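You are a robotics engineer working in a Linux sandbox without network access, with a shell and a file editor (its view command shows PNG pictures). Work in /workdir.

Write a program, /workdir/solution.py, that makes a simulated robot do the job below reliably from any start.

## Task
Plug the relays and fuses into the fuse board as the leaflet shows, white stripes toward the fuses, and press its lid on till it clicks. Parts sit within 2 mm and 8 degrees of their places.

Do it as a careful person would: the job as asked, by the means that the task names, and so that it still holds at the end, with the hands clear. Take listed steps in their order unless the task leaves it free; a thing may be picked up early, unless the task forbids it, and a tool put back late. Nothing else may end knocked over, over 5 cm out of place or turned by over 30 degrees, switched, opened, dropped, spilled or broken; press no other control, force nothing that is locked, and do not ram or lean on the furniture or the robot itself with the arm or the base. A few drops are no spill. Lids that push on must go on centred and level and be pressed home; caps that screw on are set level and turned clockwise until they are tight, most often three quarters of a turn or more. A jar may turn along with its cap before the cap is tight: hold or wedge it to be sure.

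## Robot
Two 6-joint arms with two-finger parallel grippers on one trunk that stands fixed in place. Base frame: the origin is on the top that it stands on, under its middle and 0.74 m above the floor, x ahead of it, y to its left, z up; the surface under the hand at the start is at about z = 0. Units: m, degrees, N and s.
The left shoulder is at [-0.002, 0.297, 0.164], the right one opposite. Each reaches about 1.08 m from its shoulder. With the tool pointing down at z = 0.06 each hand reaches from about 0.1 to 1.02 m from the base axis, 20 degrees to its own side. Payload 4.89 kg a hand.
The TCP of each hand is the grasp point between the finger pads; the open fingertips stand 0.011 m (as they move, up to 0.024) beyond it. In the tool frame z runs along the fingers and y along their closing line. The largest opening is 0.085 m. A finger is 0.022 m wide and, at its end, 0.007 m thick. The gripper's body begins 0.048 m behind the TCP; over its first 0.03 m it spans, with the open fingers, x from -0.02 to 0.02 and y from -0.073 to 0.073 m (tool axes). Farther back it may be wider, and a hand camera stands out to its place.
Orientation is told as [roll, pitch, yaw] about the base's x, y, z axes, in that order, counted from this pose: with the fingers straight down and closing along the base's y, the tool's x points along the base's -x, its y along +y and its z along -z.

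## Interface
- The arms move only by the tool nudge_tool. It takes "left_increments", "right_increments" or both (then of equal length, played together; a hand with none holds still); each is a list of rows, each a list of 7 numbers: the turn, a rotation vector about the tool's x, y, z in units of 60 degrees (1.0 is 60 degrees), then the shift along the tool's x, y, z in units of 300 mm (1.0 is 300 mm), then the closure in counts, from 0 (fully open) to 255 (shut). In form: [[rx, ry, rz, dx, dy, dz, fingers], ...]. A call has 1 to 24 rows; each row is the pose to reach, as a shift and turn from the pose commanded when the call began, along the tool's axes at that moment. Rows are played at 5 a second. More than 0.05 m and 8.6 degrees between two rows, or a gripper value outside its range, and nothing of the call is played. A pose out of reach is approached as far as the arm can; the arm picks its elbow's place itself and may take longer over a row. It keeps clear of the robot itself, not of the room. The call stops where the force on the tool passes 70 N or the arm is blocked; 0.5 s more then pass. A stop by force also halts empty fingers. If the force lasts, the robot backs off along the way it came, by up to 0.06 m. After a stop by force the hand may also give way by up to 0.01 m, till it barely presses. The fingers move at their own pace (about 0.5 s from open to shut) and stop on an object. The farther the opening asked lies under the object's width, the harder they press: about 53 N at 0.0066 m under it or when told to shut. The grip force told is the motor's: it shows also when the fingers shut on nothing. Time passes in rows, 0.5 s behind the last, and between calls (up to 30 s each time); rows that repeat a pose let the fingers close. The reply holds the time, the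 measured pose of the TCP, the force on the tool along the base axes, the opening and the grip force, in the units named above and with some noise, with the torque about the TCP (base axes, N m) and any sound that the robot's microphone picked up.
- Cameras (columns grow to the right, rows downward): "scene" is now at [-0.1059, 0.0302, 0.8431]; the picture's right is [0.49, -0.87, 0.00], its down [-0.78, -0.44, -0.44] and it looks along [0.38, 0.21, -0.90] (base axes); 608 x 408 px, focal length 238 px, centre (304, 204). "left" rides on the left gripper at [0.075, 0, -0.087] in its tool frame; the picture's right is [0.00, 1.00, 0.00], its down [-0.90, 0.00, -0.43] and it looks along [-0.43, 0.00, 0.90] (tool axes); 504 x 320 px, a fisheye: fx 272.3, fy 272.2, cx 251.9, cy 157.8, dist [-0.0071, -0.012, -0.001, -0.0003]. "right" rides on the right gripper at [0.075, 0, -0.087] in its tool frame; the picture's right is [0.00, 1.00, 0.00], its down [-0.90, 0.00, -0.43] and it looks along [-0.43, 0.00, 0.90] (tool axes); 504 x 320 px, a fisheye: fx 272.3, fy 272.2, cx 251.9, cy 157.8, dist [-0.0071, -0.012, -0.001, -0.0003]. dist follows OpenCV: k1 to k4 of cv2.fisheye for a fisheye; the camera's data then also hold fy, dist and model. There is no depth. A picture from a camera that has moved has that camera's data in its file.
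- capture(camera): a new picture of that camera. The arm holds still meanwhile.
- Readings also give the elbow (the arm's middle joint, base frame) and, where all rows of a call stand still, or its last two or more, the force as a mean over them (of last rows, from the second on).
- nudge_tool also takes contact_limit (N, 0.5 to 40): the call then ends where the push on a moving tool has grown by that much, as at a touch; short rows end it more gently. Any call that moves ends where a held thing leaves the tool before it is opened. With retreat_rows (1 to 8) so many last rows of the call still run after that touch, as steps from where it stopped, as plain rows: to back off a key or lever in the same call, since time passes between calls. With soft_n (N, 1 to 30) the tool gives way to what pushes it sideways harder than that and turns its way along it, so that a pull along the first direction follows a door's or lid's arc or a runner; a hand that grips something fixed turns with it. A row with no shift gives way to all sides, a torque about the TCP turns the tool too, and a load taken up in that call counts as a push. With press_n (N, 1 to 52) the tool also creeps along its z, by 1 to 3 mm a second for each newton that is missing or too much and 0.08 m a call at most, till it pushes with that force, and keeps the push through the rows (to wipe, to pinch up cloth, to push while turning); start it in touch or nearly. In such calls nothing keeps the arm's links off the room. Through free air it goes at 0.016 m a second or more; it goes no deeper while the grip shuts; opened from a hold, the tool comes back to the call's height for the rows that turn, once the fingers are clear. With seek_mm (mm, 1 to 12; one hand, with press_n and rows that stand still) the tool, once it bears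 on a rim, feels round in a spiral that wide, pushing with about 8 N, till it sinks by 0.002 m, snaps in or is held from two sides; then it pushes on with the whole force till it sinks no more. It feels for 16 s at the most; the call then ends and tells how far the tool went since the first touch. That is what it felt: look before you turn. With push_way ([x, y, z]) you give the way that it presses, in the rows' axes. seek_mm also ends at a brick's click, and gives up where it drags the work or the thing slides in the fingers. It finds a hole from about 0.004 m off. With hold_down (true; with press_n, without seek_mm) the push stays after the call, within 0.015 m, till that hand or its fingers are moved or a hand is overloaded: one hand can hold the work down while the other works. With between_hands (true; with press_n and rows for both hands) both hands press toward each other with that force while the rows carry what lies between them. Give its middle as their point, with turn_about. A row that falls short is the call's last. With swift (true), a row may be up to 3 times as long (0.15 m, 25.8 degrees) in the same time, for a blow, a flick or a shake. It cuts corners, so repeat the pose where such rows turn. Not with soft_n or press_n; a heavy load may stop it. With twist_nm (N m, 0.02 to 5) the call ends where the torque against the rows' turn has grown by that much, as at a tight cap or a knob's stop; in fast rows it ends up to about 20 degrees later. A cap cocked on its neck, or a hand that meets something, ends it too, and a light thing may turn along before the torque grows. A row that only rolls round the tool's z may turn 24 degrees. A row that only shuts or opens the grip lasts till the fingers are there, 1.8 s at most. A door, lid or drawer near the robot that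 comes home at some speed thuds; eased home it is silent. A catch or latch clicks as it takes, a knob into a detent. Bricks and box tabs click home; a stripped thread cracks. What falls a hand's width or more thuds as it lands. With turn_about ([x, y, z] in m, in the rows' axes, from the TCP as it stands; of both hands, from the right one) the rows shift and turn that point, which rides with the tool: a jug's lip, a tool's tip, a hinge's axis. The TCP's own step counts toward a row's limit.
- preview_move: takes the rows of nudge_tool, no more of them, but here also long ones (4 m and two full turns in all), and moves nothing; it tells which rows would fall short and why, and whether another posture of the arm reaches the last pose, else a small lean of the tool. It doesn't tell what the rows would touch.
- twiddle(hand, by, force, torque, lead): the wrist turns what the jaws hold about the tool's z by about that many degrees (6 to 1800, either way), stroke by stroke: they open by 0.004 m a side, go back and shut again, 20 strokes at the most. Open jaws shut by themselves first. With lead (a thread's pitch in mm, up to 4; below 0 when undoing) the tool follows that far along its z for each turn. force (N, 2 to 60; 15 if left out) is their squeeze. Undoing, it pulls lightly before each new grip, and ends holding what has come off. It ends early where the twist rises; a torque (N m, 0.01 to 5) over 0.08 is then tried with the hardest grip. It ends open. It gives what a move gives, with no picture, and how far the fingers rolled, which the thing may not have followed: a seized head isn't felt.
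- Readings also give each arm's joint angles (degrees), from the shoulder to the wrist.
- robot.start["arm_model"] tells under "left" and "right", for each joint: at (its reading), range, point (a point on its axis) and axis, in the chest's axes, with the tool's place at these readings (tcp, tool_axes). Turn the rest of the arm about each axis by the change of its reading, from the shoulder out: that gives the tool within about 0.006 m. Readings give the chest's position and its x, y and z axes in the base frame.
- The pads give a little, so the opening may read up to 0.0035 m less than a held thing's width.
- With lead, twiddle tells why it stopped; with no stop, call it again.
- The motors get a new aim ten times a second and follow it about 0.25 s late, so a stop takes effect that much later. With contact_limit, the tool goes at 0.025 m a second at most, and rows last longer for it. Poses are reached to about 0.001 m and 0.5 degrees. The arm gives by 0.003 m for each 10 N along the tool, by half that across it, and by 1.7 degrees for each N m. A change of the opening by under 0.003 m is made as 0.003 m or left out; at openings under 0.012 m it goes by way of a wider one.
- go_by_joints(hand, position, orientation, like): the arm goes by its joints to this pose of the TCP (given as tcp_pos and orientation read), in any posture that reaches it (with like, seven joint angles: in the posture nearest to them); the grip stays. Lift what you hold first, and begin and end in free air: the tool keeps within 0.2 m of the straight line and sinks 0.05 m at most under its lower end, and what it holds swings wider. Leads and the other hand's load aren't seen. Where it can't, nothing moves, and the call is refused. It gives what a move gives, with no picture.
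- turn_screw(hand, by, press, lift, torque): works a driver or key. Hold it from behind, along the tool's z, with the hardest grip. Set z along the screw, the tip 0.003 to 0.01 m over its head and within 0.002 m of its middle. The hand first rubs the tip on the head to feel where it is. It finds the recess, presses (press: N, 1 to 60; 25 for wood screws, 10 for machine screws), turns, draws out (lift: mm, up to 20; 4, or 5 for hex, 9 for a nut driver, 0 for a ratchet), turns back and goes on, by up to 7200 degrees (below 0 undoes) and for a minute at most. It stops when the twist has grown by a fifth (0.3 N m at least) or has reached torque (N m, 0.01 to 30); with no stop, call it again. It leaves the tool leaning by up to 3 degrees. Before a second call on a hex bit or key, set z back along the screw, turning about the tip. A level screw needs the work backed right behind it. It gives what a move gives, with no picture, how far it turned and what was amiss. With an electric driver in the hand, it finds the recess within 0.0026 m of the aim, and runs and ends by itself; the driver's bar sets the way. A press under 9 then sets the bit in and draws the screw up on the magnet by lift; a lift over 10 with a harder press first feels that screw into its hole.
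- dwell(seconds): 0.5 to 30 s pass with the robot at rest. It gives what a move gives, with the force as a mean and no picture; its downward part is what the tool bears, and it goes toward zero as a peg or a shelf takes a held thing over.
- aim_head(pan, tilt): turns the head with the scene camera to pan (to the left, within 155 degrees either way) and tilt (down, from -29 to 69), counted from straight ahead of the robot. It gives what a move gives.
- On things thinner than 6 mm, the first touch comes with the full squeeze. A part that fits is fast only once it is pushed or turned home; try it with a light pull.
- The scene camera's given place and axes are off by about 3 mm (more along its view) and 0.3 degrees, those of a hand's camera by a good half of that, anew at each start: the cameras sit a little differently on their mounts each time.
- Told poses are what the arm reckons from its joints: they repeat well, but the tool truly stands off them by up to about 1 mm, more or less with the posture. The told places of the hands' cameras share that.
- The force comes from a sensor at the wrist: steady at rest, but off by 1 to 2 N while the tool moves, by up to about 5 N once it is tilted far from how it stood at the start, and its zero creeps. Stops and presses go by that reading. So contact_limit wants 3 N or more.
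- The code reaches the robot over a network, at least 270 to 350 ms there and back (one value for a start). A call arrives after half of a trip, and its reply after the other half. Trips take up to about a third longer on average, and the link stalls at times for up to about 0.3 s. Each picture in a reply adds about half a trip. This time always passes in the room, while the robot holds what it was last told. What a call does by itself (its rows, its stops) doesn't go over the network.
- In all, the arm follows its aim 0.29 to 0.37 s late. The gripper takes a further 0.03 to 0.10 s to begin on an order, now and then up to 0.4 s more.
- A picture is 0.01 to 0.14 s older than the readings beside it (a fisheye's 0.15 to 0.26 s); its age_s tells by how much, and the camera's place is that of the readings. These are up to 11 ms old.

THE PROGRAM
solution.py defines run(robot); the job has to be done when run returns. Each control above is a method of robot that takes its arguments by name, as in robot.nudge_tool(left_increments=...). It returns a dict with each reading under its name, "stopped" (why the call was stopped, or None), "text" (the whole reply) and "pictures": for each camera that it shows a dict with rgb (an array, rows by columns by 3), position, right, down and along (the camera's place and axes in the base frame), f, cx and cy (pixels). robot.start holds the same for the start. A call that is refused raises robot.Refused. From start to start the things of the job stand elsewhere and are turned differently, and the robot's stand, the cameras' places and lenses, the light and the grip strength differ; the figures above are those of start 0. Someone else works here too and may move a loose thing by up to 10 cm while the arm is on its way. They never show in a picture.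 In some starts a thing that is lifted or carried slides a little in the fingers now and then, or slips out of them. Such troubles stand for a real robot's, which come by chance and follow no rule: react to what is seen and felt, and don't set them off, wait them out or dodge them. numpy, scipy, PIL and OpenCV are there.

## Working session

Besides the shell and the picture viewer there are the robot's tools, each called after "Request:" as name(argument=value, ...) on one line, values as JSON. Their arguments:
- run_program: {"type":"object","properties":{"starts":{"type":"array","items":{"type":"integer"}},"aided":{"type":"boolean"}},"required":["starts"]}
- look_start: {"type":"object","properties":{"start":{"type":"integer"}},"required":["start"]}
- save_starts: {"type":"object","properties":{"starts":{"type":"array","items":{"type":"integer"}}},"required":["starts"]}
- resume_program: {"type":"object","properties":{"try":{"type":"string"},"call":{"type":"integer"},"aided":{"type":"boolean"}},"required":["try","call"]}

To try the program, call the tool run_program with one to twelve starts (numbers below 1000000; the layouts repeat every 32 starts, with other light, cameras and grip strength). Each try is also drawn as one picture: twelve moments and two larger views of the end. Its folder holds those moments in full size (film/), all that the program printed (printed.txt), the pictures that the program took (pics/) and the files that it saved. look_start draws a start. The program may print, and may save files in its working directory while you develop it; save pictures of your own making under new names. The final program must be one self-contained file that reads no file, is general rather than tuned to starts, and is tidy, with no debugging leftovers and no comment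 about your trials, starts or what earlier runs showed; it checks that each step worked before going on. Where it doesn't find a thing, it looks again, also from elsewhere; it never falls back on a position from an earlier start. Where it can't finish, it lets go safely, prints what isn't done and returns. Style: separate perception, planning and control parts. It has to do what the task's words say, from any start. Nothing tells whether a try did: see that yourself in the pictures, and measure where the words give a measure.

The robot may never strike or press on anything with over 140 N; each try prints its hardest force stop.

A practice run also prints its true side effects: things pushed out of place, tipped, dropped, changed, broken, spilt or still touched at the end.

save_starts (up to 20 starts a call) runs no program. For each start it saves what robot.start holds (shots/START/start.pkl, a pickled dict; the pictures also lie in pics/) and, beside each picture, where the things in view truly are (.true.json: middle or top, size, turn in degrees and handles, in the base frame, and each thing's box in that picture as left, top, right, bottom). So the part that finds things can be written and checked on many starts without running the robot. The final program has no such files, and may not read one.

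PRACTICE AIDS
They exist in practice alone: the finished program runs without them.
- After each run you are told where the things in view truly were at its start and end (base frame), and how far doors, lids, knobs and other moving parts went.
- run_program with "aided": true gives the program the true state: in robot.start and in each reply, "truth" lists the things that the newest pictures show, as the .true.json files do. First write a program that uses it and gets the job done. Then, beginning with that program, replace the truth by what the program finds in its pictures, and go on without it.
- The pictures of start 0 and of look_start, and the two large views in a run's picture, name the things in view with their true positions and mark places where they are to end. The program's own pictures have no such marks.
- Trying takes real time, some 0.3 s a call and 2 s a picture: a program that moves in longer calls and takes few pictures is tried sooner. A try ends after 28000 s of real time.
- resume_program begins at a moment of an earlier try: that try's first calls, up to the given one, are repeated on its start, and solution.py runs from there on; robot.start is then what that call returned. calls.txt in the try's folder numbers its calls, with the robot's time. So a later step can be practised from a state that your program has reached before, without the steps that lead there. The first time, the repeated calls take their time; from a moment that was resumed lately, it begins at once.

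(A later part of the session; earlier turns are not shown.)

```bash
cd /workdir && cat src/30_fit.py src/35_scene.py
```

```text
# ----------------------------------------------------------------------------
# Perception: pictures, and fitting the edges of a model to them
# ----------------------------------------------------------------------------

WORK_AREA = Box(np.eye(4), np.array([-0.06, -0.42, 0]), np.array([0.56, 0.42, 0]))


class View:
    """One picture, with its camera's lens and pose."""

    def __init__(self, picture, pose=None, screens=()):
        self.rgb = picture["rgb"].astype(np.float32)
        axes = Rotation.from_matrix(np.column_stack([picture["right"], picture["down"], picture["along"]]))
        self.pose = pose_of(picture["position"], axes.as_matrix()) if pose is None else pose
        self.focal = np.array([picture["f"], picture.get("fy", picture["f"])])
        self.centre = np.array([picture["cx"], picture["cy"]])
        self.bend = np.r_[picture["dist"][::-1], 1.0] if picture.get("model") == "fisheye" else None
        self.screens = list(screens)
        self.tones = self.balanced()

    def balanced(self):
        """The picture's colours as shares of the bench's, which is the palest large thing in the work area."""
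        image = cv2.GaussianBlur(self.rgb, (0, 0), 0.7) + 2
        pixels = grid_of((4, 4), np.subtract(image.shape[1::-1], 5), 4)
        points = self.on_level(pixels, 0.0)
        bench = self.in_sight(points) & (WORK_AREA.distance(points) < MM)
        colours = self.sample(pixels[bench if bench.sum() > 200 else slice(None)][None], image)[0]
        darkest = colours.min(1)
        return image / np.median(colours[darkest >= np.median(darkest)], 0)

    def lens(self, points):
        """Pixels of points that are given in the camera's axes."""
        if self.bend is None:
            return self.centre + self.focal * points[..., :2] / np.maximum(points[..., 2:], 1e-6)
        radius = np.maximum(np.linalg.norm(points[..., :2], axis=-1, keepdims=True), 1e-9)
        angle = np.arctan2(radius, points[..., 2:])
        return self.centre + self.focal * points[..., :2] * angle * np.polyval(self.bend, angle ** 2) / radius

    def pixels(self, points):
        return self.lens(carry(inverse(self.pose), points))

    def rays(self, pixels):
        flat = (np.asarray(pixels, float) - self.centre) / self.focal
        depth = np.ones_like(flat[..., :1])
        if self.bend is not None:
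            bent = np.maximum(np.linalg.norm(flat, axis=-1, keepdims=True), 1e-9)
            angle = bent
            for _ in range(6):
                angle = bent / np.polyval(self.bend, angle ** 2)
            flat, depth = flat * np.sin(angle) / bent, np.cos(angle)
        return unit(np.concatenate([flat, depth], -1)) @ self.pose[:3, :3].T

    def on_level(self, pixels, height):
        """Where the rays of these pixels meet the level plane at this height."""
        rays, eye = self.rays(pixels), self.pose[:3, 3]
        return eye + rays * (height - eye[2]) / np.minimum(rays[..., 2:], -1e-3)

    def inside(self, pixels, margin=2):
        size = np.array(self.rgb.shape[1::-1])
        return np.all((pixels >= margin) & (pixels <= size - 1 - margin), axis=-1)

    def sample(self, pixels, image=None):
        image = self.rgb if image is None else image
        maps = pixels.reshape(len(pixels), -1, 2).astype(np.float32)
        values = cv2.remap(image, maps, None, cv2.INTER_CUBIC, borderMode=cv2.BORDER_REPLICATE)
        return values.reshape(pixels.shape[:-1] + image.shape[2:])

    def in_sight(self, points):
        """Which points lie in the picture and behind none of its screens."""
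        free = self.inside(self.pixels(points))
        for box in self.screens:
            free &= ~box.hides(self.pose[:3, 3], points)
        return free

    def window(self, size):
        """A square of as many pixels as this length covers on the bench below the camera."""
        return np.ones((2 * round(size * self.focal[0] / self.pose[2, 3] / 2) + 1,) * 2)

    def behind(self, boxes):
        """The same view, in which these boxes also hide what lies behind them."""
        view = copy.copy(self)
        view.screens = self.screens + list(boxes)
        return view

    def unlettered(self):
        """The same view, with white lettering and stripes taken out of its tones."""
        view = copy.copy(self)
        view.tones = cv2.morphologyEx(self.tones, cv2.MORPH_OPEN, self.window(0.011))
        return view

    def narrowed(self, box):
        """The same view, with only those screens that hide something in this box."""
        view, points = copy.copy(self), box.points(0.006)
        view.screens = [screen for screen in self.screens if screen.hides(self.pose[:3, 3], points).any()]
        return view


@dataclass
class Edges:
    """Points along a model's edges. Brightness, where known, rises along `brighter`."""
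    point: np.ndarray
    along: np.ndarray
    brighter: np.ndarray

    def __add__(self, other):
        return Edges(*(np.vstack(pair) for pair in zip(vars(self).values(), vars(other).values())))

    def where(self, keep):
        return Edges(self.point[keep], self.along[keep], self.brighter[keep])

    def at(self, pose):
        return Edges(carry(pose, self.point), self.along @ pose[:3, :3].T, self.brighter @ pose[:3, :3].T)


NO_EDGES = Edges(*np.zeros((3, 0, 3)))


def line_edges(a, b, pitch, spare, brighter=(0, 0, 0)):
    """Edge points from a to b, leaving out `spare` at both ends."""
    a, b = np.asarray(a, float), np.asarray(b, float)
    length = np.linalg.norm(b - a)
    count = max(1, round((length - 2 * spare) / pitch))
    steps = spare + (length - 2 * spare) * (np.arange(count) + 0.5) / count
    along = np.tile((b - a) / length, (count, 1))
    return Edges(a + steps[:, None] * along, along, np.tile(np.asarray(brighter, float), (count, 1)))


def patch_edges(x, y, length, width, shade, z=0.0, pitch=1.5 * MM):
    """The outline of a level rectangle that is brighter (shade 1) or darker (-1) than its surround."""
    edges, middle = NO_EDGES, np.array([x, y, z])
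    half_x, half_y = np.array([length / 2, 0, 0]), np.array([0, width / 2, 0])
    for out, side in ((half_x, half_y), (-half_x, half_y), (half_y, half_x), (-half_y, half_x)):
        edges += line_edges(middle + out - side, middle + out + side, pitch, 0.7 * MM, -shade * unit(out))
    return edges


@dataclass
class Matches:
    """Model points, and the lines in the picture on which they were found."""
    point: np.ndarray
    pixel: np.ndarray
    normal: np.ndarray
    weight: np.ndarray


def normals_of(view, edges):
    """The way across each edge in the picture, and whether it gets brighter (1) or darker (-1) that way."""
    pixel = view.pixels(edges.point)
    normal = unit(view.pixels(edges.point + MM * edges.along) - pixel)[:, ::-1] * [1, -1]
    return normal, np.sign(np.round(((view.pixels(edges.point + MM * edges.brighter) - pixel) * normal).sum(1), 6))


def match_edges(view, edges, pose, reach):
    """Seeks each edge point across its edge, up to `reach` pixels from where the pose puts it."""
    edges = edges.where(view.in_sight(carry(pose, edges.point)))
    if not len(edges.point):
        return Matches(edges.point, np.zeros((0, 2)), np.zeros((0, 2)), np.zeros(0))
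    pixel = view.pixels(carry(pose, edges.point))
    normal, sign = normals_of(view, edges.at(pose))
    tangent = normal[:, ::-1] * [1, -1]
    offsets = np.arange(-reach - 2.5, reach + 2.6, 0.5)
    across = pixel[:, None] + offsets[:, None] * normal[:, None]
    profile = sum(view.sample(across + k * tangent[:, None]) for k in (-1, 0, 1)) / 3
    slope = ndimage.gaussian_filter1d(profile, 1.2, axis=1, order=1)[:, 4:-4] * 2
    offsets = offsets[4:-4]
    strength = np.where(sign[:, None] == 0, np.sqrt((slope ** 2).mean(2)), sign[:, None] * slope[..., 1:].mean(2))
    peak = (strength[:, 1:-1] >= strength[:, :-2]) & (strength[:, 1:-1] > strength[:, 2:])
    score = peak * np.sqrt(np.maximum(strength[:, 1:-1], 0)) * np.exp(-0.7 * (offsets[1:-1] / reach) ** 2)
    rows, best = np.arange(len(pixel)), score.argmax(1) + 1
    before, top, after = (strength[rows, best + k] for k in (-1, 0, 1))
    found = offsets[best] + 0.25 * np.clip((before - after) / np.minimum(before - 2 * top + after, -1e-6), -1, 1)
    weight = (score.max(1) > 0) * top ** 2 / (top ** 2 + 4.0 ** 2)
    return Matches(edges.point, pixel + found[:, None] * normal, normal, weight)


@dataclass
class Fit:
    step: np.ndarray
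    support: float
    pose: np.ndarray = None


def fit_step(views, model, seen_as, spread, reaches):
    """Finds the step, of about this spread, that best lays a model's edges on those in the views.

    model(eye) gives the edges that show from that point of the model's frame, and seen_as(step)
    the model's pose in each view's camera. Support is the share of the edges that was found.
    """
    spread, step = np.asarray(spread, float), np.zeros(len(spread))

    def misses(step):
        return np.concatenate([((view.lens(carry(pose, m.point)) - m.pixel) * m.normal).sum(1)
                               for view, pose, m in zip(views, seen_as(step), matches)])

    for reach in reaches:
        matches = [match_edges(view, model(inverse(pose)[:3, 3]), view.pose @ pose, reach)
                   for view, pose in zip(views, seen_as(step))]
        weight = np.concatenate([m.weight for m in matches])
        for tolerance in (reach, reach / 2, reach / 4, reach / 4):
            miss = misses(step)
            slopes = np.column_stack([(misses(step + 0.01 * row) - miss) / 0.01 for row in np.diag(spread)])
            weighted = slopes.T * weight / (1 + (miss / tolerance) ** 2) ** 2
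            stiffness = weighted @ slopes + np.eye(len(step))
            step = step - spread * np.linalg.solve(stiffness, weighted @ miss + step / spread)
    found = (np.abs(misses(step)) < 0.8) & (weight > 0.2)
    return Fit(step, found.sum() / max(len(found), 1))


def fit_pose(views, model, pose, spread, reaches=(5, 3, 2, 1.5)):
    """Refines the pose of a thing that stood still while the views were taken."""
    fit = fit_step(views, model, lambda step: [inverse(view.pose) @ pose @ stepped(step) for view in views],
                   spread, reaches)
    fit.pose = pose @ stepped(fit.step)
    return fit


def level_spread(shift, turn, up=UP):
    """The spread of a step that keeps a thing level and at its height. `up` is given in the thing's axes."""
    upward = nearest_axis(up) != 0
    return np.r_[np.where(upward, 0.01 * MM, shift), np.where(upward, turn, 0.01)]


# ----------------------------------------------------------------------------
# Perception: colours, and where the large things stand in a view of the whole bench
# ----------------------------------------------------------------------------

def evened(view):
    """The view's tones with the slow changes of the light across the bench taken out."""
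    light = cv2.morphologyEx(cv2.medianBlur(view.tones.mean(2), 5), cv2.MORPH_CLOSE, view.window(0.18))
    return view.tones / cv2.GaussianBlur(np.maximum(light, 0.6) / 1.03, (0, 0), 15)[..., None]


def likeness(tones, name):
    """How well each tone has this colour, from 0 to 1."""
    hsv = cv2.cvtColor(np.maximum(tones, 1e-3).astype(np.float32), cv2.COLOR_RGB2HSV)
    hsv[..., 0] = (hsv[..., 0] + 60) % 360 - 60
    low, high = np.array(COLOURS[name], np.float32).T
    return np.clip(0.5 + np.minimum(hsv - low, high - hsv) / np.float32([6, 0.1, 0.12]), 0, 1).prod(-1)


def top_points(shape, pitch):
    """Points on a shape's top, a little inside its outline."""
    return grid_of(shape.low + [pitch / 4, pitch / 4, shape.height], shape.high - [pitch / 4, pitch / 4, 0], pitch)


def loop_points(corners, pitch):
    return np.vstack([line_edges(a, b, pitch, 0).point for a, b in zip(corners, np.roll(corners, -1, 0))])


def ring_points(shape, gap):
    """Points around a shape, at half its height."""
    corners = corners_of(shape.low[:2] - gap, shape.high[:2] + gap)[[0, 1, 3, 2]]
    return loop_points(np.c_[corners, np.full(4, shape.height / 2)], 0.02)


class Sighting(NamedTuple):
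    pose: np.ndarray = None
    score: float = 0.0


def sweep(view, probes, turn, taken=()):
    """The pose on the bench at which all the probes read high, if there is one.

    A probe is an image and the points of the thing at which it is read. Yaws up to `turn` are
    tried, and places near the poses in `taken` are left out.
    """
    def best_of(places, yaws):
        readings = [[view.sample(view.pixels(places[:, None] + carry(turned(z=yaw), points)), image).mean(1)
                     for image, points in probes] for yaw in yaws]
        scores = np.maximum(readings, 0).prod(1) ** (1 / len(probes))
        row, column = np.unravel_index(scores.argmax(), scores.shape)
        return places[column], yaws[row], scores.max()

    rows, columns = np.indices(view.rgb.shape[:2])
    shown = view.in_sight(view.on_level(np.dstack([columns, rows]), 0.0))
    probes = [(image * shown, points) for image, points in probes]
    places = away_from([pose for pose in taken if pose is not None], WORK_AREA.points(0.015), 0.09)
    place, yaw, _ = best_of(places, np.arange(-turn, turn + 1, 9.0))
    near = np.array([0.016, 0.016, 0])
    place, yaw, score = best_of(grid_of(place - near, place + near, 0.002), yaw + np.arange(-12, 12.1, 1.5))
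    trace("sweep", score)
    return Sighting(level_pose(*place, yaw), score) if score > 0.6 else Sighting()


def find_box(view, inside, shape, turn, taken, marks=(), flange=0.0, support=0.6):
    """Sights a box on the bench whose pixels are those of the image `inside`.

    Marks are further probes, and `support` is the share of its outline that has to show.
    """
    inside = cv2.GaussianBlur(inside, (0, 0), 2)
    around = ring_points(shape, np.array([0.008 + shape.height / 6, 0.008 + flange]))
    pose, score = sweep(view, [(inside, top_points(shape, 0.024)), (1 - inside, around), *marks], turn, taken)
    if pose is None:
        return Sighting()
    fit = fit_pose([view], outline_model(shape, 0.006), pose, level_spread(0.003, 3), (3, 2, 1.5))
    trace("box", fit.support)
    return Sighting(fit.pose, score) if fit.support >= support else Sighting()


def find_blocks(view, tones, taken):
    """The poses of the two blocks. They look alike, so each is sought first once and the better pair is kept."""
    wood = cv2.morphologyEx(np.clip((tones[..., 0] - tones[..., 2]) / 0.25, 0, 1), cv2.MORPH_CLOSE, view.window(0.035))
    pairs = []
    for first, second in itertools.permutations(BLOCKS):
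        one = find_box(view, wood, first.shape, 90, taken)
        pairs.append({first: one, second: find_box(view, wood, second.shape, 90, [*taken, one.pose])})
    best = max(pairs, key=lambda pair: sum(sighting.score for sighting in pair.values()))
    return {block: sighting.pose for block, sighting in best.items()}


def find_leaflet(view, tones):
    """The leaflet's pose, or None. Its paper is a little warmer than the bench."""
    warmth = tones[..., 0] - tones[..., 2]
    paper = np.clip((warmth - 0.015) / 0.05, 0, 1) * (warmth < 0.25)
    middle = LEAFLET_FACE.mean(0)
    margin, around = (loop_points(middle + scale * (LEAFLET_FACE - middle), 0.04) for scale in (0.95, 1.05))
    return sweep(view, [(paper, margin), (1 - paper, around)], 45).pose


def find_wall(view, tones):
    """The pose of the bench's end on the right, where a wall may stand."""
    points = grid_of((0.28, -0.7, 0), (0.5, -0.4, 0), 0.005)
    seen = view.sample(view.pixels(points)[None], tones)[0]
    pale = seen.min(1) > 0.7 * seen.max(1)
    return shifted(y=-0.4 - 0.3 * pale.mean())


def find_board(view, tones, taken):
    """The board's pose, or None. It is dark, with white labels all over its top."""
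    unlabelled = cv2.morphologyEx(tones.max(2), cv2.MORPH_OPEN, view.window(0.021))
    labels = np.clip(cv2.dilate(tones.min(2) - unlabelled, view.window(0.035)) / 0.2, 0, 1)
    return find_box(view, np.clip((0.66 - unlabelled) / 0.12, 0, 1), BOARD, 45, taken,
                    marks=[(labels, top_points(BOARD, 0.03))], flange=BOARD_FLANGE, support=0).pose


def find_lid(view, tones, taken):
    dark = likeness(tones, "handle")
    handle = (dark + cv2.dilate(dark, view.window(0.014))) / 2, top_points(HANDLE, 0.01) + 0.9 * LID.height * UP
    return find_box(view, likeness(tones, "lid"), LID, 90, taken, marks=[handle]).pose


def find_things(view, bases, board, wide):
    """The poses of the large things that show; of the leaflet and the wall only in a wide view.

    Nothing stands on the arms' bases. The board is bolted down, so its pose is given once it is known.
    """
    tones = evened(view)
    board = find_board(view, tones, bases) if board is None else board
    taken = [*bases, board]
    things = {BOARD: board, LID: find_lid(view, tones, taken), **find_blocks(view, tones, taken)}
    if wide:
        things |= {LEAFLET: find_leaflet(view, tones), WALL: find_wall(view, tones)}
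    return {thing: pose for thing, pose in things.items() if pose is not None}
```

```bash
cd /workdir && cat src/40_models.py src/45_strays.py
```

```text
# ----------------------------------------------------------------------------
# Perception: edge models of the things, and measuring them with a hand camera
# ----------------------------------------------------------------------------

NO_SHIFT = np.zeros((1, 3))


def box_edges(shape, eye, pitch, dark=False):
    """The edges of a rounded box that show from the eye. A dark box is darker than what is behind it."""
    middle, core = (shape.low + shape.high) / 2, (shape.high - shape.low) / 2 - shape.rounding
    edges = NO_EDGES
    for axis in range(3):
        along = np.eye(3)[axis] * core
        for signs in itertools.product((-1, 1), repeat=2):
            out = np.insert(signs, axis, 0)
            beyond = np.delete(out * (eye - middle) - core, axis)
            facing = beyond > shape.rounding
            if facing.any():
                normal = out * np.insert(unit(np.ones(2) if facing.all() else np.abs(beyond[::-1])), axis, 0)
                line = middle + out * core + shape.rounding * normal
                edges += line_edges(line - along, line + along, pitch, 0.7 * MM, normal * (dark and not facing.all()))
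    return edges


def outline_model(shape, pitch=0.004):
    def model(eye):
        edges = box_edges(shape, eye, pitch, dark=True)
        return edges.where(edges.brighter.any(1))
    return model


def part_model(shape):
    stripe = patch_edges(*STRIPE, 1, shape.height) if shape.keyed else NO_EDGES
    return lambda eye: box_edges(shape, eye, 1.5 * MM) + stripe.where(np.full(len(stripe.point), eye[2] > 0.04))


def handle_model(eye):
    return outline_model(HANDLE, 1.5 * MM)(eye - LID.height * UP).at(shifted(z=LID.height))


def lid_model(eye):
    return handle_model(eye) + outline_model(LID, 0.005)(eye)


def model_of(part):
    return lid_model if part.shape == LID else part_model(part.shape)


def board_marks():
    """The slots and white bars on the board's top."""
    slots_and_bar = ((8, 0, 2.3, 7.8, -1), (0, 8.4, 7.8, 2.3, -1), (0, -8.4, 7.8, 2.3, -1), (-8.3, 0, 7.8, 2.3, -1),
                     (-15.85, 0, 2.3, 23.5, 1))
    marks = [(socket.x + x * MM, socket.y + y * MM, length * MM, width * MM, shade)
             for socket in RELAY_SOCKETS for x, y, length, width, shade in slots_and_bar]
    marks += [(socket.x, socket.y, socket.shape.length - 3.2 * MM, 2.3 * MM, -1) for socket in FUSE_SOCKETS]
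    return sum((patch_edges(*mark) for mark in marks), NO_EDGES)


def mean_in_sight(view, points, values):
    """For each row of points, the mean of the values at those that show; NaN where too few do."""
    seen = view.in_sight(points)
    return np.where(seen.sum(-1) >= 6, (values * seen).sum(-1) / np.maximum(seen.sum(-1), 1), np.nan)


def mean_of_views(scores):
    """The mean of the views' scores, over the views that have one."""
    return np.nansum(scores, 0) / np.maximum(np.isfinite(scores).sum(0), 1)


def sharpness(view, model, pose, shifts=NO_SHIFT):
    """For each shift of the model from this pose, how much of its edges lies on edges in the picture."""
    edges = model(carry(inverse(pose), view.pose[:3, 3])).at(pose)
    normal, sign = normals_of(view, edges)
    points = shifts[:, None] + edges.point
    pixels = view.pixels(points)
    rise = view.sample(pixels + normal, view.tones) - view.sample(pixels - normal, view.tones)
    strength = np.where(sign == 0, np.sqrt((rise ** 2).mean(-1)), np.maximum(sign * rise.mean(-1), 0))
    return mean_in_sight(view, points, strength / (strength + 0.06))


def fit_outline(views, model, pose):
    """Fits a large level thing whose place is known to a centimetre or two."""
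    rough = fit_pose(views, model, pose, level_spread(0.01, 3), (20, 12))
    return fit_pose(views, model, rough.pose, level_spread(0.01, 3), (6, 3, 2))


def handle_contrast(views, poses):
    """For each of these poses of the lid's handle, how much darker it shows there than the lid around it."""
    probes = HANDLE.box(np.eye(4)).grown(-2 * MM).points(0.02), ring_points(HANDLE, 0.009) * [1, 1, 0]
    inside, around = (probe @ poses[:, :3, :3].swapaxes(1, 2) + poses[:, None, :3, 3] for probe in probes)
    contrast = np.zeros(len(poses))
    for view in views:
        light = np.log(view.tones.max(2) + 0.05)
        dark, pale = (np.percentile(view.sample(view.pixels(points), light), share, axis=1)
                      for points, share in ((inside, 70), (around, 30)))
        contrast += (pale - dark) * view.in_sight(inside.mean(1))
    return contrast


def fit_fallen_lid(views, guesses):
    """Fits a lid that lies tilted on something, near one of these poses on the bench.

    Its handle is sought first, and the outline is then fitted from several rolls about the handle.
    """
    random, best = np.random.default_rng(0), shifted(z=LID.height + 0.025) @ np.array(guesses)
    for spread in ([0.03, 0.03, 0.018, 10, 10, 12], [0.005, 0.01, 0.003, 5, 5, 4]):
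        steps = np.array([stepped(step) for step in random.normal(0, spread, (30000 // len(best), 6))])
        poses = (best[:, None] @ steps).reshape(-1, 4, 4)
        best = poses[handle_contrast(views, poses).argsort()[-100:]]
    starts = [handle @ turned(y=roll) @ shifted(z=-LID.height)
              for handle, roll in zip(best[::-2], itertools.cycle((0, 15, -15, 30, -30)))]
    fits = [fit_pose(views, lid_model, pose, [0.01] * 3 + [6] * 3, (16, 12, 8, 5, 3, 2)) for pose in starts]
    trace("fallen", np.sort([fit.support for fit in fits])[::-3])
    return max(fits, key=lambda fit: fit.support)


def calibrate(views, board):
    """Fits the board and the hand camera's true mounting at once, from views at several turns of the hand.

    Gives the pose of the board's top, the camera's correction, and the share of the marks found.
    """
    def fit_from(top):
        def seen_as(step):
            return [inverse(view.pose @ stepped(step[6:])) @ top @ stepped(step[:6]) for view in views]

        board_spread, camera_spread = [5 * MM, 5 * MM, 0.01 * MM, 0.2, 0.2, 2], [2 * MM] * 3 + [0.3] * 3
        fit = fit_step(views, lambda eye: marks, seen_as, board_spread + camera_spread, (9, 6, 4, 3, 2, 1.5))
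        trace("calibrate", fit.step * np.tile([1e3, 1e3, 1e3, 1, 1, 1], 2), fit.support)
        return top @ stepped(fit.step[:6]), stepped(fit.step[6:]), fit.support

    marks, rough = board_marks(), fit_outline(views, outline_model(BOARD), board).pose
    guesses = [board] + [rough @ shifted(x * MM, y * MM) for x, y in ((0, 0), (4, 0), (-4, 0), (0, 4), (0, -4))]
    return max((fit_from(guess @ shifted(z=BOARD.height)) for guess in guesses), key=lambda fit: fit[2])


def presence(view, part, shifts=NO_SHIFT):
    """For each shift of the part, how well its colour fills its outline in the picture and ends there."""
    outline = outline_model(part.shape, 3 * MM)(carry(inverse(part.pose), view.pose[:3, 3]))
    inside = part.box().grown(-1.2 * MM).points(part.shape.height / 4)
    around = carry(part.pose, outline.point + 2.5 * MM * outline.brighter)
    filled, spilled = (mean_in_sight(view, points, likeness(view.sample(view.pixels(points), view.tones), part.colour))
                       for points in (shifts[:, None] + inside, shifts[:, None] + around))
    return filled - 0.7 * spilled


def filling(views, part, shifts=NO_SHIFT):
    return mean_of_views([presence(view, part, shifts) for view in views])


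def agreement(views, part, shifts=NO_SHIFT):
    """For each shift of the part, how well the views that show it agree with it, from 0 to about 1."""
    edges = mean_of_views([sharpness(view, model_of(part), part.pose, shifts) for view in views])
    return edges if part.shape == LID else (edges + filling(views, part, shifts)) / 2


def facing_by_stripe(views, pose):
    """A standing relay's pose, turned by as many quarters as puts its white stripe where it shows."""
    x, y, length, width = STRIPE
    middle, core = np.array([x, y, RELAY.height]), np.array([length / 5, width / 2.5, 0])
    stripe = grid_of(middle - core, middle + core, MM)

    def whiteness(pose):
        points = carry(pose, stripe)
        return sum(np.percentile(view.sample(view.pixels(points)[None]).min(-1), 15) for view in views)

    return max((pose @ turned(z=quarter) for quarter in (0, 90, 180, 270)), key=whiteness)


def evidence(views, part):
    """How well the part shows in the best view. Glare makes black look grey, so grey is judged by the worst."""
    scores = np.concatenate([presence(view.unlettered() if part.shape.keyed else view, part) for view in views])
    return (min if part.colour == "grey" else max)(scores[np.isfinite(scores)], default=0.0)


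def read_pockets(views, block, pose):
    """For each pocket of the block at this pose, the part that stands in it, or None."""
    parts = [[Part(socket.shape, socket.colour, pose @ shifted(*pocket, block.shape.height))
              for socket in block.sockets] for pocket in block.pockets]
    scores = np.array([[max(evidence(views, part), 0.0) for part in row] for row in parts])
    found = [parts[row][column] if scores[row, column] > 0.3 else None
             for row, column in zip(*linear_sum_assignment(-scores))]
    trace("scores", scores[linear_sum_assignment(-scores)])
    for part in found:
        if part is not None and part.shape.keyed:
            showing = [view for view in views if view.in_sight(part.pose[None, :3, 3])[0]]
            part.pose = facing_by_stripe(showing, part.pose)
    return found


def measure(views, part, reach, rise=0.0):
    """The exact pose of a part that stands level, up to `reach` beside its pose and `rise` above it; or None."""
    shifts = grid_of((-reach, -reach, 0), (reach, reach, rise), MM)
    pose = shifted(*shifts[agreement(views, part, shifts).argmax()]) @ part.pose
    fit = fit_pose(views, model_of(part), pose, level_spread(MM, 2, pose[2, :3]), (3, 2, 1.5))
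    score = agreement(views, replace(part, pose=fit.pose))[0]
    trace("measure", part.colour, step_between(part.pose, fit.pose) * [1e3, 1e3, 1e3, 1, 1, 1], fit.support, score)
    return fit.pose if fit.support + score > (1.0 if part.shape.keyed else 0.85) else None


def slide_of(view, part):
    """How far a held part has slid down from where it should be."""
    slides = np.arange(-3, 15, 0.5) * MM
    scores = agreement([view], part, -slides[:, None] * UP)
    slide = slides[scores.argmax()]
    trace("slide", slide * 1e3, scores.max())
    return slide if abs(slide) > 1.6 * MM else 0.0

# ----------------------------------------------------------------------------
# Perception: a relay or fuse that has fallen
# ----------------------------------------------------------------------------

RESTS = [*(turned(x=x) for x in (0, 25, -25, 65, 90)), *(turned(y=y) for y in (25, -25, 90)),
         *(turned(x=90) @ turned(z=z) for z in (30, 60))]


def peaks(points, scores, count):
    """The points with the highest scores, no two of them close together; the best first."""
    for _ in range(count):
        point = points[scores.argmax()]
        if scores.max() > 0.06:
            yield point
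        scores = scores * (np.linalg.norm(points[:, :2] - point[:2], axis=1) > 0.025)


def spot_patches(views, shape, colour, bases):
    """Points clear of the arms' bases at which the views agree on a patch of this colour; the likeliest first."""
    area = away_from(bases, WORK_AREA.points(0.005), 0.125)
    rows = np.array([area + z * MM * UP for z in (4, 14, 23, 32, 44, 56)])
    total, shown = np.zeros((2, *rows.shape[:2]))
    for view in views:
        size = shape.height * view.focal[0] / view.pose[2, 3]
        like = cv2.morphologyEx(likeness(view.tones, colour), cv2.MORPH_CLOSE, view.window(0.008))
        patch = cv2.GaussianBlur(like, (0, 0), size / 4) - cv2.GaussianBlur(like, (0, 0), size)
        seen = view.in_sight(rows)
        total += seen * view.sample(view.pixels(rows), patch)
        shown += seen
    return peaks(rows.reshape(-1, 3), (total / (shown + 1.5)).ravel(), 16)


def spot_edges(views, board, boxes):
    """Points on the board, clear of the boxes, at which the views agree on the edges of a relay's body."""
    height, model = BOARD.height + RELAY.width / 2, part_model(replace(RELAY, keyed=False))
    points = carry(board, grid_of(BOARD.low + height * UP, np.r_[BOARD.high[:2], height], 3 * MM))
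    points = points[np.all([box.distance(points) > RELAY.width / 3 for box in boxes], 0)]
    poses = [board @ turned(z=yaw) @ shifted(*-RELAY.middle) for yaw in range(0, 90, 10)]
    scores = [mean_of_views([sharpness(view, model, pose, points - board[:3, 3]) for view in views]) for pose in poses]
    return peaks(points, np.max(scores, 0), 4)


def views_onto(views, colour, point):
    """The views in which this colour shows at this point."""
    near = Box(shifted(*point), np.zeros(3), np.zeros(3))
    probe = near.grown(4 * MM).points(4 * MM)[None]
    return [view.narrowed(near.grown(0.03)) for view in views
            if mean_in_sight(view, probe, likeness(view.sample(view.pixels(probe), view.tones), colour))[0] > 0.15]


def refit(views, part, spread, reaches=(3, 2, 1.5)):
    """Sights a part near its pose."""
    fit = fit_pose(views, part_model(part.shape), part.pose, spread, reaches)
    return Sighting(fit.pose, fit.support + agreement(views, replace(part, pose=fit.pose))[0])


def fit_body(views, shape, colour, point, reach, boxes):
    """Sights a part's body that lies somehow within reach of this point, outside the boxes.

    A relay's stripe counts only where it faces up.
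    """
    views = views_onto(views, colour, point)

    def best_guess(point, rests, yaws, reach, judge):
        guesses = [Part(shape if rest[2, 2] > 0.8 else replace(shape, keyed=False), colour,
                        level_pose(*point, yaw) @ rest @ shifted(*-shape.middle)) for rest in rests for yaw in yaws]
        shifts = grid_of([-reach] * 3, [reach] * 3, 5 * MM)
        scores = np.array([judge(views, guess, shifts) for guess in guesses])
        best = guesses[scores.max(1).argmax()]
        return replace(best, pose=shifted(*shifts[scores.max(0).argmax()]) @ best.pose)

    def is_free(fit):
        return all(box.distance(carry(fit.pose, shape.middle)) > shape.width / 3 - 4 * MM for box in boxes)

    if len(views) < 2:
        return Sighting()
    point = best_guess(point, [turned(), turned(x=90)], range(0, 180, 30), reach, filling).middle
    guesses = (best_guess(point, [rest], range(0, 360, 15), 3 * MM, agreement) for rest in RESTS)
    fits = (refit(views, guess, [3 * MM] * 3 + [10] * 3, (8, 5, 3, 2, 1.5)) for guess in guesses)
    return max(filter(is_free, fits), key=lambda fit: fit.score, default=Sighting())


def sight_bodies(views, shape, colour, board, boxes, bases):
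    """Rough sightings of a fallen part, the likeliest first. On the dark board a black one shows by its edges alone."""
    for point in spot_patches(views, shape, colour, bases):
        yield fit_body(views, shape, colour, point, 0.015, boxes)
    if colour == "black":
        for point in spot_edges(views, board, boxes):
            yield fit_body(views, shape, colour, point, 0.0, boxes)


def mark_edges(shape):
    """The outlines of a part's blades and of its stripe."""
    edges = patch_edges(*STRIPE, 1, shape.height) if shape.keyed else NO_EDGES
    for x, y, length, width in BLADES[shape]:
        rim = [(x + side * length / 2, y + side * width / 2, -down * shape.pins)
               for side, down in ((-1, 0), (-1, 1), (1, 1), (1, 0))]
        edges = sum((line_edges(a, b, MM, 0.7 * MM) for a, b in zip(rim, rim[1:])), edges)
    return edges


def marks_shown(views, part):
    """How well the part's blades and stripe show."""
    marks, body = mark_edges(part.shape), part.box().grown(-1.2 * MM)
    return mean_of_views([sharpness(view.behind([body]), lambda eye: marks, part.pose) for view in views])[0]


def facings(part):
    """The ways in which a part may lie with its body as it is. A fuse can't stand on its blades."""
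    shape = part.shape
    poses = [part.pose @ pose_of(shape.middle - axes @ shape.middle, axes)
             for axes in Rotation.create_group("O" if shape.keyed else "D2").as_matrix()]
    return [replace(part, pose=pose) for pose in poses if shape.keyed or pose[2, 2] < 0.9]


def laid_level(part, boxes):
    """The part turned onto its lowest face, and set on the bench or the box under it if that is near."""
    up, middle = part.pose[2, :3], shifted(*part.shape.middle)
    turn = Rotation.align_vectors(up, nearest_axis(up))[0]
    part = replace(part, pose=part.pose @ middle @ pose_of(axes=turn.as_matrix()) @ inverse(middle))
    tops = [carry(box.pose, box.high)[2] for box in boxes if box.hides(part.middle, part.middle * [1, 1, 0])]
    drop = part.foot - max(tops, default=0.0)
    return replace(part, pose=shifted(z=-drop) @ part.pose) if abs(drop) < 5 * MM else part


def fit_stray(views, body, boxes):
    """The part whose bare body lies so among the boxes. It lies level unless the views speak against that."""
    views = views_onto(views, body.colour, body.middle) or views
    part = max(facings(body), key=lambda way: max(marks_shown(views, way), marks_shown(views, laid_level(way, boxes))))
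    free = refit(views, part, [MM] * 3 + [3] * 3)
    part = laid_level(replace(part, pose=free.pose), boxes)
    level = refit(views, part, level_spread(MM, 2, part.pose[2, :3]))
    trace("free, level", free.score, level.score)
    return replace(part, pose=level.pose if level.score > free.score - 0.2 else free.pose)
```

```bash
cd /workdir && cat src/50_plan.py src/60_arm.py
```

```text
# ----------------------------------------------------------------------------
# Planning: the arm's kinematics, clearances, routes and grips
# ----------------------------------------------------------------------------

READY = np.array([50.0, 0, 100, 100, 90, 50])
CRUISE = 0.085
SIDES = (turned(x=90), turned(x=-90), turned(y=90), turned(y=-90))
ACROSS = [turned(z=quarter) for quarter in (0, 90, 180, 270)] + [turned(y=90), turned(y=-90)]
MAST_FOOT = Box(np.eye(4), np.array([-0.05, -0.03, 0]), np.array([0.08, 0.03, 0.115]))
MAST_DISC = Box(np.eye(4), np.array([-0.048, -0.048, 0]), np.array([0.048, 0.048, 0.04]))


class Chain:
    """One arm's six joints, as the robot describes them."""

    def __init__(self, start, side):
        model = {key: np.array(value, float) for key, value in start["arm_model"][side].items()}
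        chest = pose_of(start["chest position"], np.transpose(start["chest axes"]))
        self.used = model["axis"].any(1)
        self.zero, self.range = model["at"][self.used], model["range"][self.used]
        self.points = carry(chest, model["point"][self.used])
        self.axes = unit(model["axis"][self.used] @ chest[:3, :3].T)
        self.tool = chest @ pose_of(model["tcp"], Rotation.from_matrix(model["tool_axes"].T).as_matrix())

    def links(self, angles):
        """The tool's pose, and a point on each joint's axis and its direction."""
        motion, points, axes = np.eye(4), [], []
        for point, axis, angle in zip(self.points, self.axes, angles - self.zero):
            points.append(carry(motion, point))
            axes.append(motion[:3, :3] @ axis)
            motion = motion @ shifted(*point) @ turned(*axis * angle) @ shifted(*-point)
        return motion @ self.tool, np.array(points), np.array(axes)

    def solve(self, pose, angles=READY):
        """The angles that give this pose with the elbow up and the wrist high and unflipped, or None."""
        for _ in range(40):
            tool, points, axes = self.links(angles)
            miss = np.r_[pose[:3, 3] - tool[:3, 3], cv2.Rodrigues(pose[:3, :3] @ tool[:3, :3].T)[0].ravel()]
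            if np.abs(miss).max() < 1e-4:
                angles = np.r_[angles[:5], (angles[5] + 180) % 360 - 180]
                within = np.all((angles > self.range[:, 0] + 4) & (angles < self.range[:, 1] - 4))
                return angles if within and 15 < angles[4] < 165 and points[3, 2] > 0.14 else None
            slopes = np.vstack([np.cross(axes, tool[:3, 3] - points).T, axes.T])
            change = np.degrees(np.linalg.solve(slopes.T @ slopes + 1e-5 * np.eye(6), slopes.T @ miss))
            angles = angles + change * min(1, 20 / np.abs(change).max())
        return None

    def path(self, start, end, fineness=1):
        """Angles on the way from start to end, near enough to each other for a row each."""
        count = 1
        while True:
            steps = np.linspace(start, end, count + 1)
            poses = [self.links(angles)[0] for angles in steps]
            if all(rows_between(a, b, fineness) == 1 for a, b in zip(poses, poses[1:])):
                return list(steps[1:])
            count += 1 + count // 4

    def spheres(self, angles):
        """Middles and radii of spheres that hold the arm's links, the hand's body and its camera."""
        tool, (_, shoulder, elbow, wrist, bend, flange), _ = self.links(angles)
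        across = unit(bend - wrist)
        limbs = [(shoulder, elbow + 0.13 * across, 0.06), (elbow + 0.13 * across, elbow, 0.06), (elbow, wrist, 0.045),
                 (wrist - 0.015 * across, bend, 0.043), (bend, flange, 0.043),
                 (flange, carry(tool, (0, 0, -0.115)), 0.042),
                 (carry(tool, (0.03, 0, -0.12)), carry(tool, (0.075, 0, -0.1)), 0.027)]
        return (np.vstack([np.linspace(a, b, 8) for a, b, _ in limbs]), np.repeat([r for _, _, r in limbs], 8))


def rows_between(a, b, fineness=1):
    distance, angle = gap_between(a, b)
    return max(1, math.ceil(fineness * max(distance / 0.045, angle / 8)))


def straight(start, end, count):
    """Poses on the straight line from start to end."""
    step = step_between(start, end)
    return [start @ stepped(step * share) for share in np.arange(1, count + 1) / count]


def hand_points(opening, load=None):
    """Points that fill the fingers and the part they hold, in the tool's axes."""
    points = [box.points(0.006 if index < 4 else 0.016) for index, box in enumerate(finger_boxes(opening))]
    if load is not None:
        points.append(load.bounds().points(0.015))
    return np.vstack(points)


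def clearances(chain, angles, hand, obstacles):
    """How far the arm at these angles, with these points of its hand, keeps off the bench and each box."""
    points, radii = chain.spheres(angles)
    points = np.vstack([points, carry(chain.links(angles)[0], hand)])
    radii = np.r_[radii, np.zeros(len(hand))]
    return np.array([(points[:, 2] - radii).min()] + [(box.distance(points) - radii).min() for box in obstacles])


def is_clear(chain, angles, hand, obstacles, least=0.0):
    return angles is not None and (clearances(chain, angles, hand, obstacles) > least).all()


def robot_boxes(base):
    """Boxes round the mast and round the parked arm, which stands opposite this base."""
    return [Box(np.eye(4), np.array([-0.1, -0.03, 0]), np.array([0, 0.03, 0.25])),
            Box(shifted(base[0], -base[1]), np.array([-0.26, -0.1, 0]), np.array([0.06, 0.1, 0.35]))]


def lifted(pose, hand):
    """The pose, raised till the hand and its load are above all that lies on the bench."""
    return shifted(z=max(0, CRUISE - carry(pose, hand)[:, 2].min())) @ pose


def detours(start, end, rise):
    """Poses above the middle of the bench by way of which to go from start to end, the shortest way first."""
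    height = max(start[2, 3], end[2, 3]) + rise
    places = grid_of((0.1, -0.18, height), (0.28, 0.24, height), 0.06)
    lengths = np.linalg.norm(places - start[:3, 3], axis=1) + np.linalg.norm(places - end[:3, 3], axis=1)
    turns = [straight(start, end, 2)[0], end, start]
    return [pose_of(place, turn[:3, :3]) for place in places[lengths.argsort()[:16]] for turn in turns]


def routes(chain, start, goal, hand, obstacles):
    """Clear paths of poses from start to goal: up, across and down; the direct one, then ever higher detours."""
    above = lifted(start, hand), lifted(goal, hand)
    ends = [chain.solve(pose) for pose in (start, *above, goal)]
    if any(angles is None for angles in ends):
        return
    least = np.minimum(clearances(chain, ends[0], hand, obstacles) - 2 * MM, 0)

    def along(stops, fineness=1):
        return [angles for a, b in zip(stops, stops[1:]) if np.abs(a - b).max() > 0.05
                for angles in chain.path(a, b, fineness)]

    def passes(stops):
        return all(is_clear(chain, angles, hand, obstacles, least) for angles in stops) and all(
            is_clear(chain, angles, hand, obstacles, least) for angles in along(stops, 2))

    if not (passes(ends[:2]) and passes(ends[2:])):
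        return
    for rise in (None, 0.0, 0.07, 0.16):
        ways = [[]] if rise is None else ([chain.solve(pose)] for pose in detours(*above, rise))
        way = next((way for way in ways if passes([ends[1], *way, ends[2]])), None)
        if way is not None:
            yield [chain.links(angles)[0] for angles in along(ends[:2] + way + ends[2:])][:-1] + [goal]


def above(part):
    """The part's pose, shifted along its most upright axis till fingers that held it would be clear of it."""
    up = nearest_axis(part.pose[2, :3])
    return part.pose @ shifted(*up * (part.grip.span(up) + 0.006))


def hovering(part):
    """The part just before it comes down where it is."""
    return replace(part, pose=shifted(z=2 * MM) @ part.pose)


def hold_on(shape, lean, side):
    """The tool's pose on a part: across its x, leaning about it, with the camera on the one side."""
    floor = {RELAY: 8 * MM, LARGE_FUSE: 5 * MM, SMALL_FUSE: 2.5 * MM, HANDLE: 3 * MM}[shape]
    aside = np.clip(lean / 30, -1, 1) * max(0, 8 * MM - shape.width / 2)
    tool = (shifted(z=(floor + shape.height) / 2) @ turned(x=lean) @ shifted(y=aside)
            @ turned(z=90 * side) @ pose_of(axes=FINGERS_DOWN))
    lowest = carry(tool, [(x, 0, fingertip(shape.length)) for x in (-0.011, 0.011)])[:, 2].min()
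    return tool @ shifted(z=(floor - lowest) / tool[2, 2])


def holds_on(part, base):
    """Ways to hold a standing part, the best first: upright, with the camera toward the arm's base."""
    seat = shifted(z=LID.height) if part.shape == LID else np.eye(4)
    near = -1 if carry(inverse(part.pose), base)[1] > 0 else 1
    ways = sorted(itertools.product((0, 8, -8, 16, -16, 24, -24, 32, -32), (near, -near)),
                  key=lambda way: abs(way[0]) + 28 * (way[1] != near))
    return [seat @ hold_on(part.grip, lean, side) for lean, side in ways]


def holds_between(part, attitude):
    """Ways to hold a fallen part, both as it lies and in this attitude: the plain ones first, by their lean.

    The fingers keep off what it lies on. In the new attitude they may come down just before the part does.
    """
    shape, ups = part.shape, np.array([part.pose[2, :3], attitude[2, :3]])
    floors = (corners_of(shape.low, shape.high) @ ups.T).min(0) + [0.5 * MM, -1.5 * MM]
    body, holds = grid_of(shape.low, shape.high, 2 * MM), []
    for across, lean in itertools.product(ACROSS, range(-180, 180, 15)):
        tool = shifted(*shape.middle) @ across @ turned(x=lean) @ turned(z=90) @ pose_of(axes=FINGERS_DOWN)
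        tool, width = shifted(z=-shape.pins / 2 * abs(tool[2, 1])) @ tool, part.width_in(tool)
        if (ups @ tool[:3, 2]).max() > -0.45 or np.abs(ups @ tool[:3, 1]).max() > 0.5:
            continue
        for offset in ((0, 0, 5), (8, 0, 5), (-8, 0, 5), (0, 0, -5.5)):
            pads = Box(tool @ shifted(*np.array(offset) * MM), (-0.011, -width / 2, -0.038), (0.011, width / 2, 0))
            for up, floor in zip(ups, floors):
                pads = pads.at(shifted(*up * max(0, floor - (pads.points(1.0) @ up).min())))
            if (pads.distance(body) <= 0).mean() > 0.18:
                unusual = (offset != (0, 0, 5)) + abs(tool[2, 1])
                holds.append((unusual + (ups @ tool[:3, 2]).max(), pads.pose @ shifted(z=-fingertip(width))))
    return [hold for _, hold in sorted(holds, key=lambda rated: rated[0])]


def resting(shape, attitude):
    """The pose in which a part rests on the origin in this attitude."""
    pose = attitude @ shifted(*-shape.middle)
    return shifted(z=-Part(shape, "", pose).foot) @ pose


def view_pose(point, yaw, distance, lean=0.0):
    """The tool's pose from which its camera sees this point well, from about this far under the TCP."""
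    return shifted(*point) @ turned(z=yaw) @ pose_of(axes=FINGERS_DOWN) @ turned(y=lean) @ shifted(-0.015, 0, -distance)


def views_of(point, yaws, distance):
    """Poses from which to look at a point, the best first."""
    return [view_pose(point, yaw, distance + extra, lean)
            for extra in (0, 0.04) for lean in (0, 15, -15, 28, -28) for yaw in yaws]


class World:
    """What is known to stand where."""

    def __init__(self):
        self.poses = {}
        self.loose = []
        self.seated = []

    def pose_of(self, thing):
        if thing not in self.poses:
            raise Trouble("it is nowhere to be seen")
        return self.poses[thing]

    def seat(self, part):
        """Notes that the part is home."""
        if part.shape == LID:
            self.poses[LID] = part.pose
        else:
            self.seated.append(part)

    def unread(self):
        """Boxes round the room for parts in those blocks that haven't been looked into."""
        known = {part.shape for part in self.loose + self.seated}
        return [block.shape.box(self.poses[block]).grown(RELAY.height * UP) for block in BLOCKS
                if block in self.poses and not any(socket.shape in known for socket in block.sockets)]

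    def free_places(self, bases):
        """Level poses, away from the arms' bases, at which there is room to set a part down; the roomiest first."""
        boxes = self.obstacles() + self.unread() + [BOARD.box(self.pose_of(BOARD)).grown(0.03)]
        spots = [*grid_of((0.06, -0.28, 0), (0.34, 0.28, 0), 0.07),
                 *(carry(self.poses[block], block.shape.height * UP) for block in BLOCKS if block in self.poses)]
        patch = grid_of((-0.03, -0.03, 0.003), (0.03, 0.03, 0.003), 0.01)
        spots = [spot for spot in spots if all(box.distance(spot + patch).min() > 0 for box in boxes)]
        spots += list(carry(self.pose_of(LID), [(0, y, LID_ROOF) for y in (-0.07, 0.07)]))
        spots = sorted(away_from(bases, np.array(spots), 0.19),
                       key=lambda spot: -min(box.distance(spot + 0.06 * UP) for box in boxes))
        return [level_pose(*spot, yaw) for spot in spots[:8] for yaw in range(0, 360, 45)]

    def screens(self, but=None):
        """Boxes round the relays and fuses."""
        return [part.box().grown(MM) for part in self.loose + self.seated if part is not but]

    def obstacles(self, but=None):
        """Boxes round all that the arm has to keep off, but for one part. The lid is handled above the low things."""
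        def placed(boxes):
            return [box.at(self.poses[thing]) for thing in boxes if thing in self.poses for box in boxes[thing]]

        here, slope = np.eye(4), LEAFLET_FACE[3] - LEAFLET_FACE[0]
        face = shifted(LEAFLET_FACE[0, 0]) @ turned(y=np.degrees(np.arctan2(slope[0], slope[2])))
        tall = placed({WALL: [Box(here, (-2, -1, -1), (2, 0.005, 2))],
                       LEAFLET: [Box(face, (0, -0.21, 0), (0.1, 0.21, np.linalg.norm(slope))).grown(0.015)]})
        low = placed({BOARD: [BOARD.box(here), *BOARD_FITTINGS], **{block: [block.shape.box(here)] for block in BLOCKS},
                      LID: [LID.box(here).grown((0.004, 0.004, LID_ROOF - LID.height)),
                            HANDLE.box(shifted(z=LID.height)).grown(0.006)]})
        if but is not None and but.shape == LID:
            return [MAST_FOOT, *tall]
        return [MAST_FOOT, MAST_DISC, *tall, *low, *self.screens(but)]

    def solids(self):
        """Boxes that hide what lies behind them."""
        return [box.grown(-MM) for box in self.obstacles()]

# ----------------------------------------------------------------------------
# Control: one arm
# ----------------------------------------------------------------------------

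WIDE_OPEN = 0.085
GIVE = 0.37 * MM  # of the arm, for each newton along the tool
FOLDED = np.array([50.0, 0, 25, 25, 90, 50])
PARKED = np.array([90.0, 0, 25, 25, 90, 90])


class Arm:
    """Moves one arm, and keeps what is known of it: its readings, its aim, its load and its camera."""

    def __init__(self, robot, side):
        self.robot, self.side = robot, side
        self.chain = Chain(robot.start, side)
        self.base, self.home = self.chain.points[0], self.chain.links(READY)[0]
        self.inward = 90 if side == "right" else -90
        self.read(robot.start)
        self.aim, self.closure = self.pose, 0.0
        self.load, self.origin, self.clicked = None, None, False
        self.mount = inverse(self.pose) @ View(robot.start["pictures"][side]).pose
        self.board = None

    def read(self, reply):
        turn = Rotation.from_euler("xyz", reply[self.side + "_orientation"], degrees=True)
        self.pose = pose_of(reply[self.side + "_tcp_pos"], turn.as_matrix() @ FINGERS_DOWN)
        self.angles = np.array(reply[self.side + "_joint angles"])[self.chain.used]
        self.force = np.array(reply.get(self.side + "_mean force", reply[self.side + "_wrist_force"]))
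        self.opening = reply[self.side + "_gripper_width"]

    @property
    def height(self):
        return self.pose[2, 3]

    def rows(self, poses):
        """The rows for these poses. Turns are counted on past a half turn."""
        steps = [np.zeros(6)]
        for pose in poses:
            step = step_between(self.aim, pose)
            other = np.r_[step[:3], step[3:] - 360 * unit(step[3:])]
            steps.append(min(step, other, key=lambda step: np.linalg.norm(step - steps[-1])))
        return {self.side + "_increments": [[*map(float, np.r_[step[3:] / 60, step[:3] / 0.3]), self.closure]
                                            for step in steps[1:]]}

    def play(self, poses, **options):
        """Plays one call's rows and gives the reply."""
        reply = self.robot.nudge_tool(**self.rows(poses), **options)
        self.read(reply)
        self.clicked |= any(line.startswith("heard") and ("snap" in line or "click" in line)
                            for line in reply["text"].splitlines())
        self.aim = self.pose if reply["stopped"] or "press_n" in options else poses[-1]
        return reply

    def follow(self, poses, **options):
        """Goes along the poses through free air and comes to rest."""
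        poses = poses + poses[-1:] * 2
        for first in range(0, len(poses), 24):
            stopped = self.play(poses[first:first + 24], **options)["stopped"]
            distance, angle = gap_between(self.aim, self.pose)
            if stopped or distance > 0.006 or angle > 2:
                self.aim = self.pose
                raise Trouble(stopped) if stopped else FellShort(f"the {self.side} arm fell short")
        self.aim = self.aim @ stepped(0.3 * step_between(self.aim, self.pose))

    def slide(self, goal, pace=0.045, **options):
        """Goes straight to the goal, by at most `pace` a row."""
        count = max(rows_between(self.aim, goal), math.ceil(gap_between(self.aim, goal)[0] / pace))
        self.follow(straight(self.aim, goal, count), **options)

    def rise(self, height, pace=0.045):
        self.slide(shifted(z=height) @ self.aim, pace)

    def settle(self, goal, **options):
        """Goes to the goal and takes out what is left of the miss across."""
        self.slide(goal, **options)
        for _ in range(2):
            miss = goal[:3, 3] - self.pose[:3, 3]
            trace("settle", miss * 1e3)
            if np.abs(miss[:2]).max() < 0.65 * MM:
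                break
            self.play([shifted(*0.7 * miss[:2]) @ self.aim] * 2)

    def swing(self, *stops):
        """Goes through these joint angles."""
        start = self.chain.solve(self.aim, self.angles)
        stops = [self.angles if start is None else start, *stops]
        self.follow([self.chain.links(angles)[0] for a, b in zip(stops, stops[1:]) for angles in self.chain.path(a, b)])

    def reaches(self, poses):
        """Whether the robot expects to get along these poses without meeting itself."""
        some = poses[::-1][::math.ceil(len(poses) / 24)][::-1]
        try:
            return "every row is in reach" in self.robot.preview_move(**self.rows(some))["text"]
        except self.robot.Refused:
            return False

    def set_opening(self, opening):
        closure = float(np.clip(255 * (1 - opening / WIDE_OPEN), 0, 255))
        if closure != self.closure:
            self.closure = closure
            self.play([self.aim] * 3)

    def holds(self):
        return self.closure == 255 and self.opening > 0.003

    def look(self):
        """A picture from the hand's camera, in which the fingers screen what is behind them."""
        picture = self.robot.capture(camera=self.side)["pictures"][self.side]
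        return View(picture, self.pose @ self.mount,
                    [box.grown(MM).at(self.pose) for box in finger_boxes(self.opening)])

    def stow(self):
        """Folds the arm away over the things on the bench. One that points outward is first turned straight ahead."""
        self.rise(max(0, 0.42 - self.aim[2, 3]))
        turn = max(self.angles[0], 0)
        self.swing(np.r_[turn, self.angles[1:5], turn], np.r_[turn, FOLDED[1:5], turn], PARKED)

    def push(self, height, force=0.0):
        """Bears down so as to press with this force if the tool comes to a stop at this height."""
        below = shifted(z=height - force * GIVE - self.aim[2, 3]) @ self.aim
        self.play(straight(self.aim, below, math.ceil(gap_between(self.aim, below)[0] / 0.002 + 1e-6)) + [below] * 2)
        trace("push", round(force), round((self.height - height) * 1e3, 1), self.force, self.clicked)

    def alight(self, goal):
        """Comes down to the goal, at which the fingers or the load may just touch what is under them."""
        self.settle(shifted(z=0.003) @ goal, pace=0.008, contact_limit=10)
        self.push(goal[2, 3], 2)
        self.ease()

    def lower(self):
        """Goes down till the load bears on something."""
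        if self.force[2] < 4:
            self.play(straight(self.aim, shifted(z=-min(self.height, 0.4)) @ self.aim, 12), contact_limit=4)
        self.ease()

    def seek(self, force):
        """Feels round for the hole on whose rim the load bears, and pushes it in."""
        self.ease()
        self.play([self.aim] * 2, press_n=force, seek_mm=4, push_way=list(map(float, -UP @ self.aim[:3, :3])))
        trace("seek", self.pose[:3, 3] * 1e3, self.force, self.clicked)

    def ease(self):
        """Takes the push off."""
        self.play([shifted(z=self.height - self.aim[2, 3]) @ self.aim] * 3)

    def stands_pull(self):
        """Whether the load stays put under a light pull."""
        height = self.height
        self.push(height, -5)
        fast = self.height - height < 0.8 * MM
        self.ease()
        return fast
```

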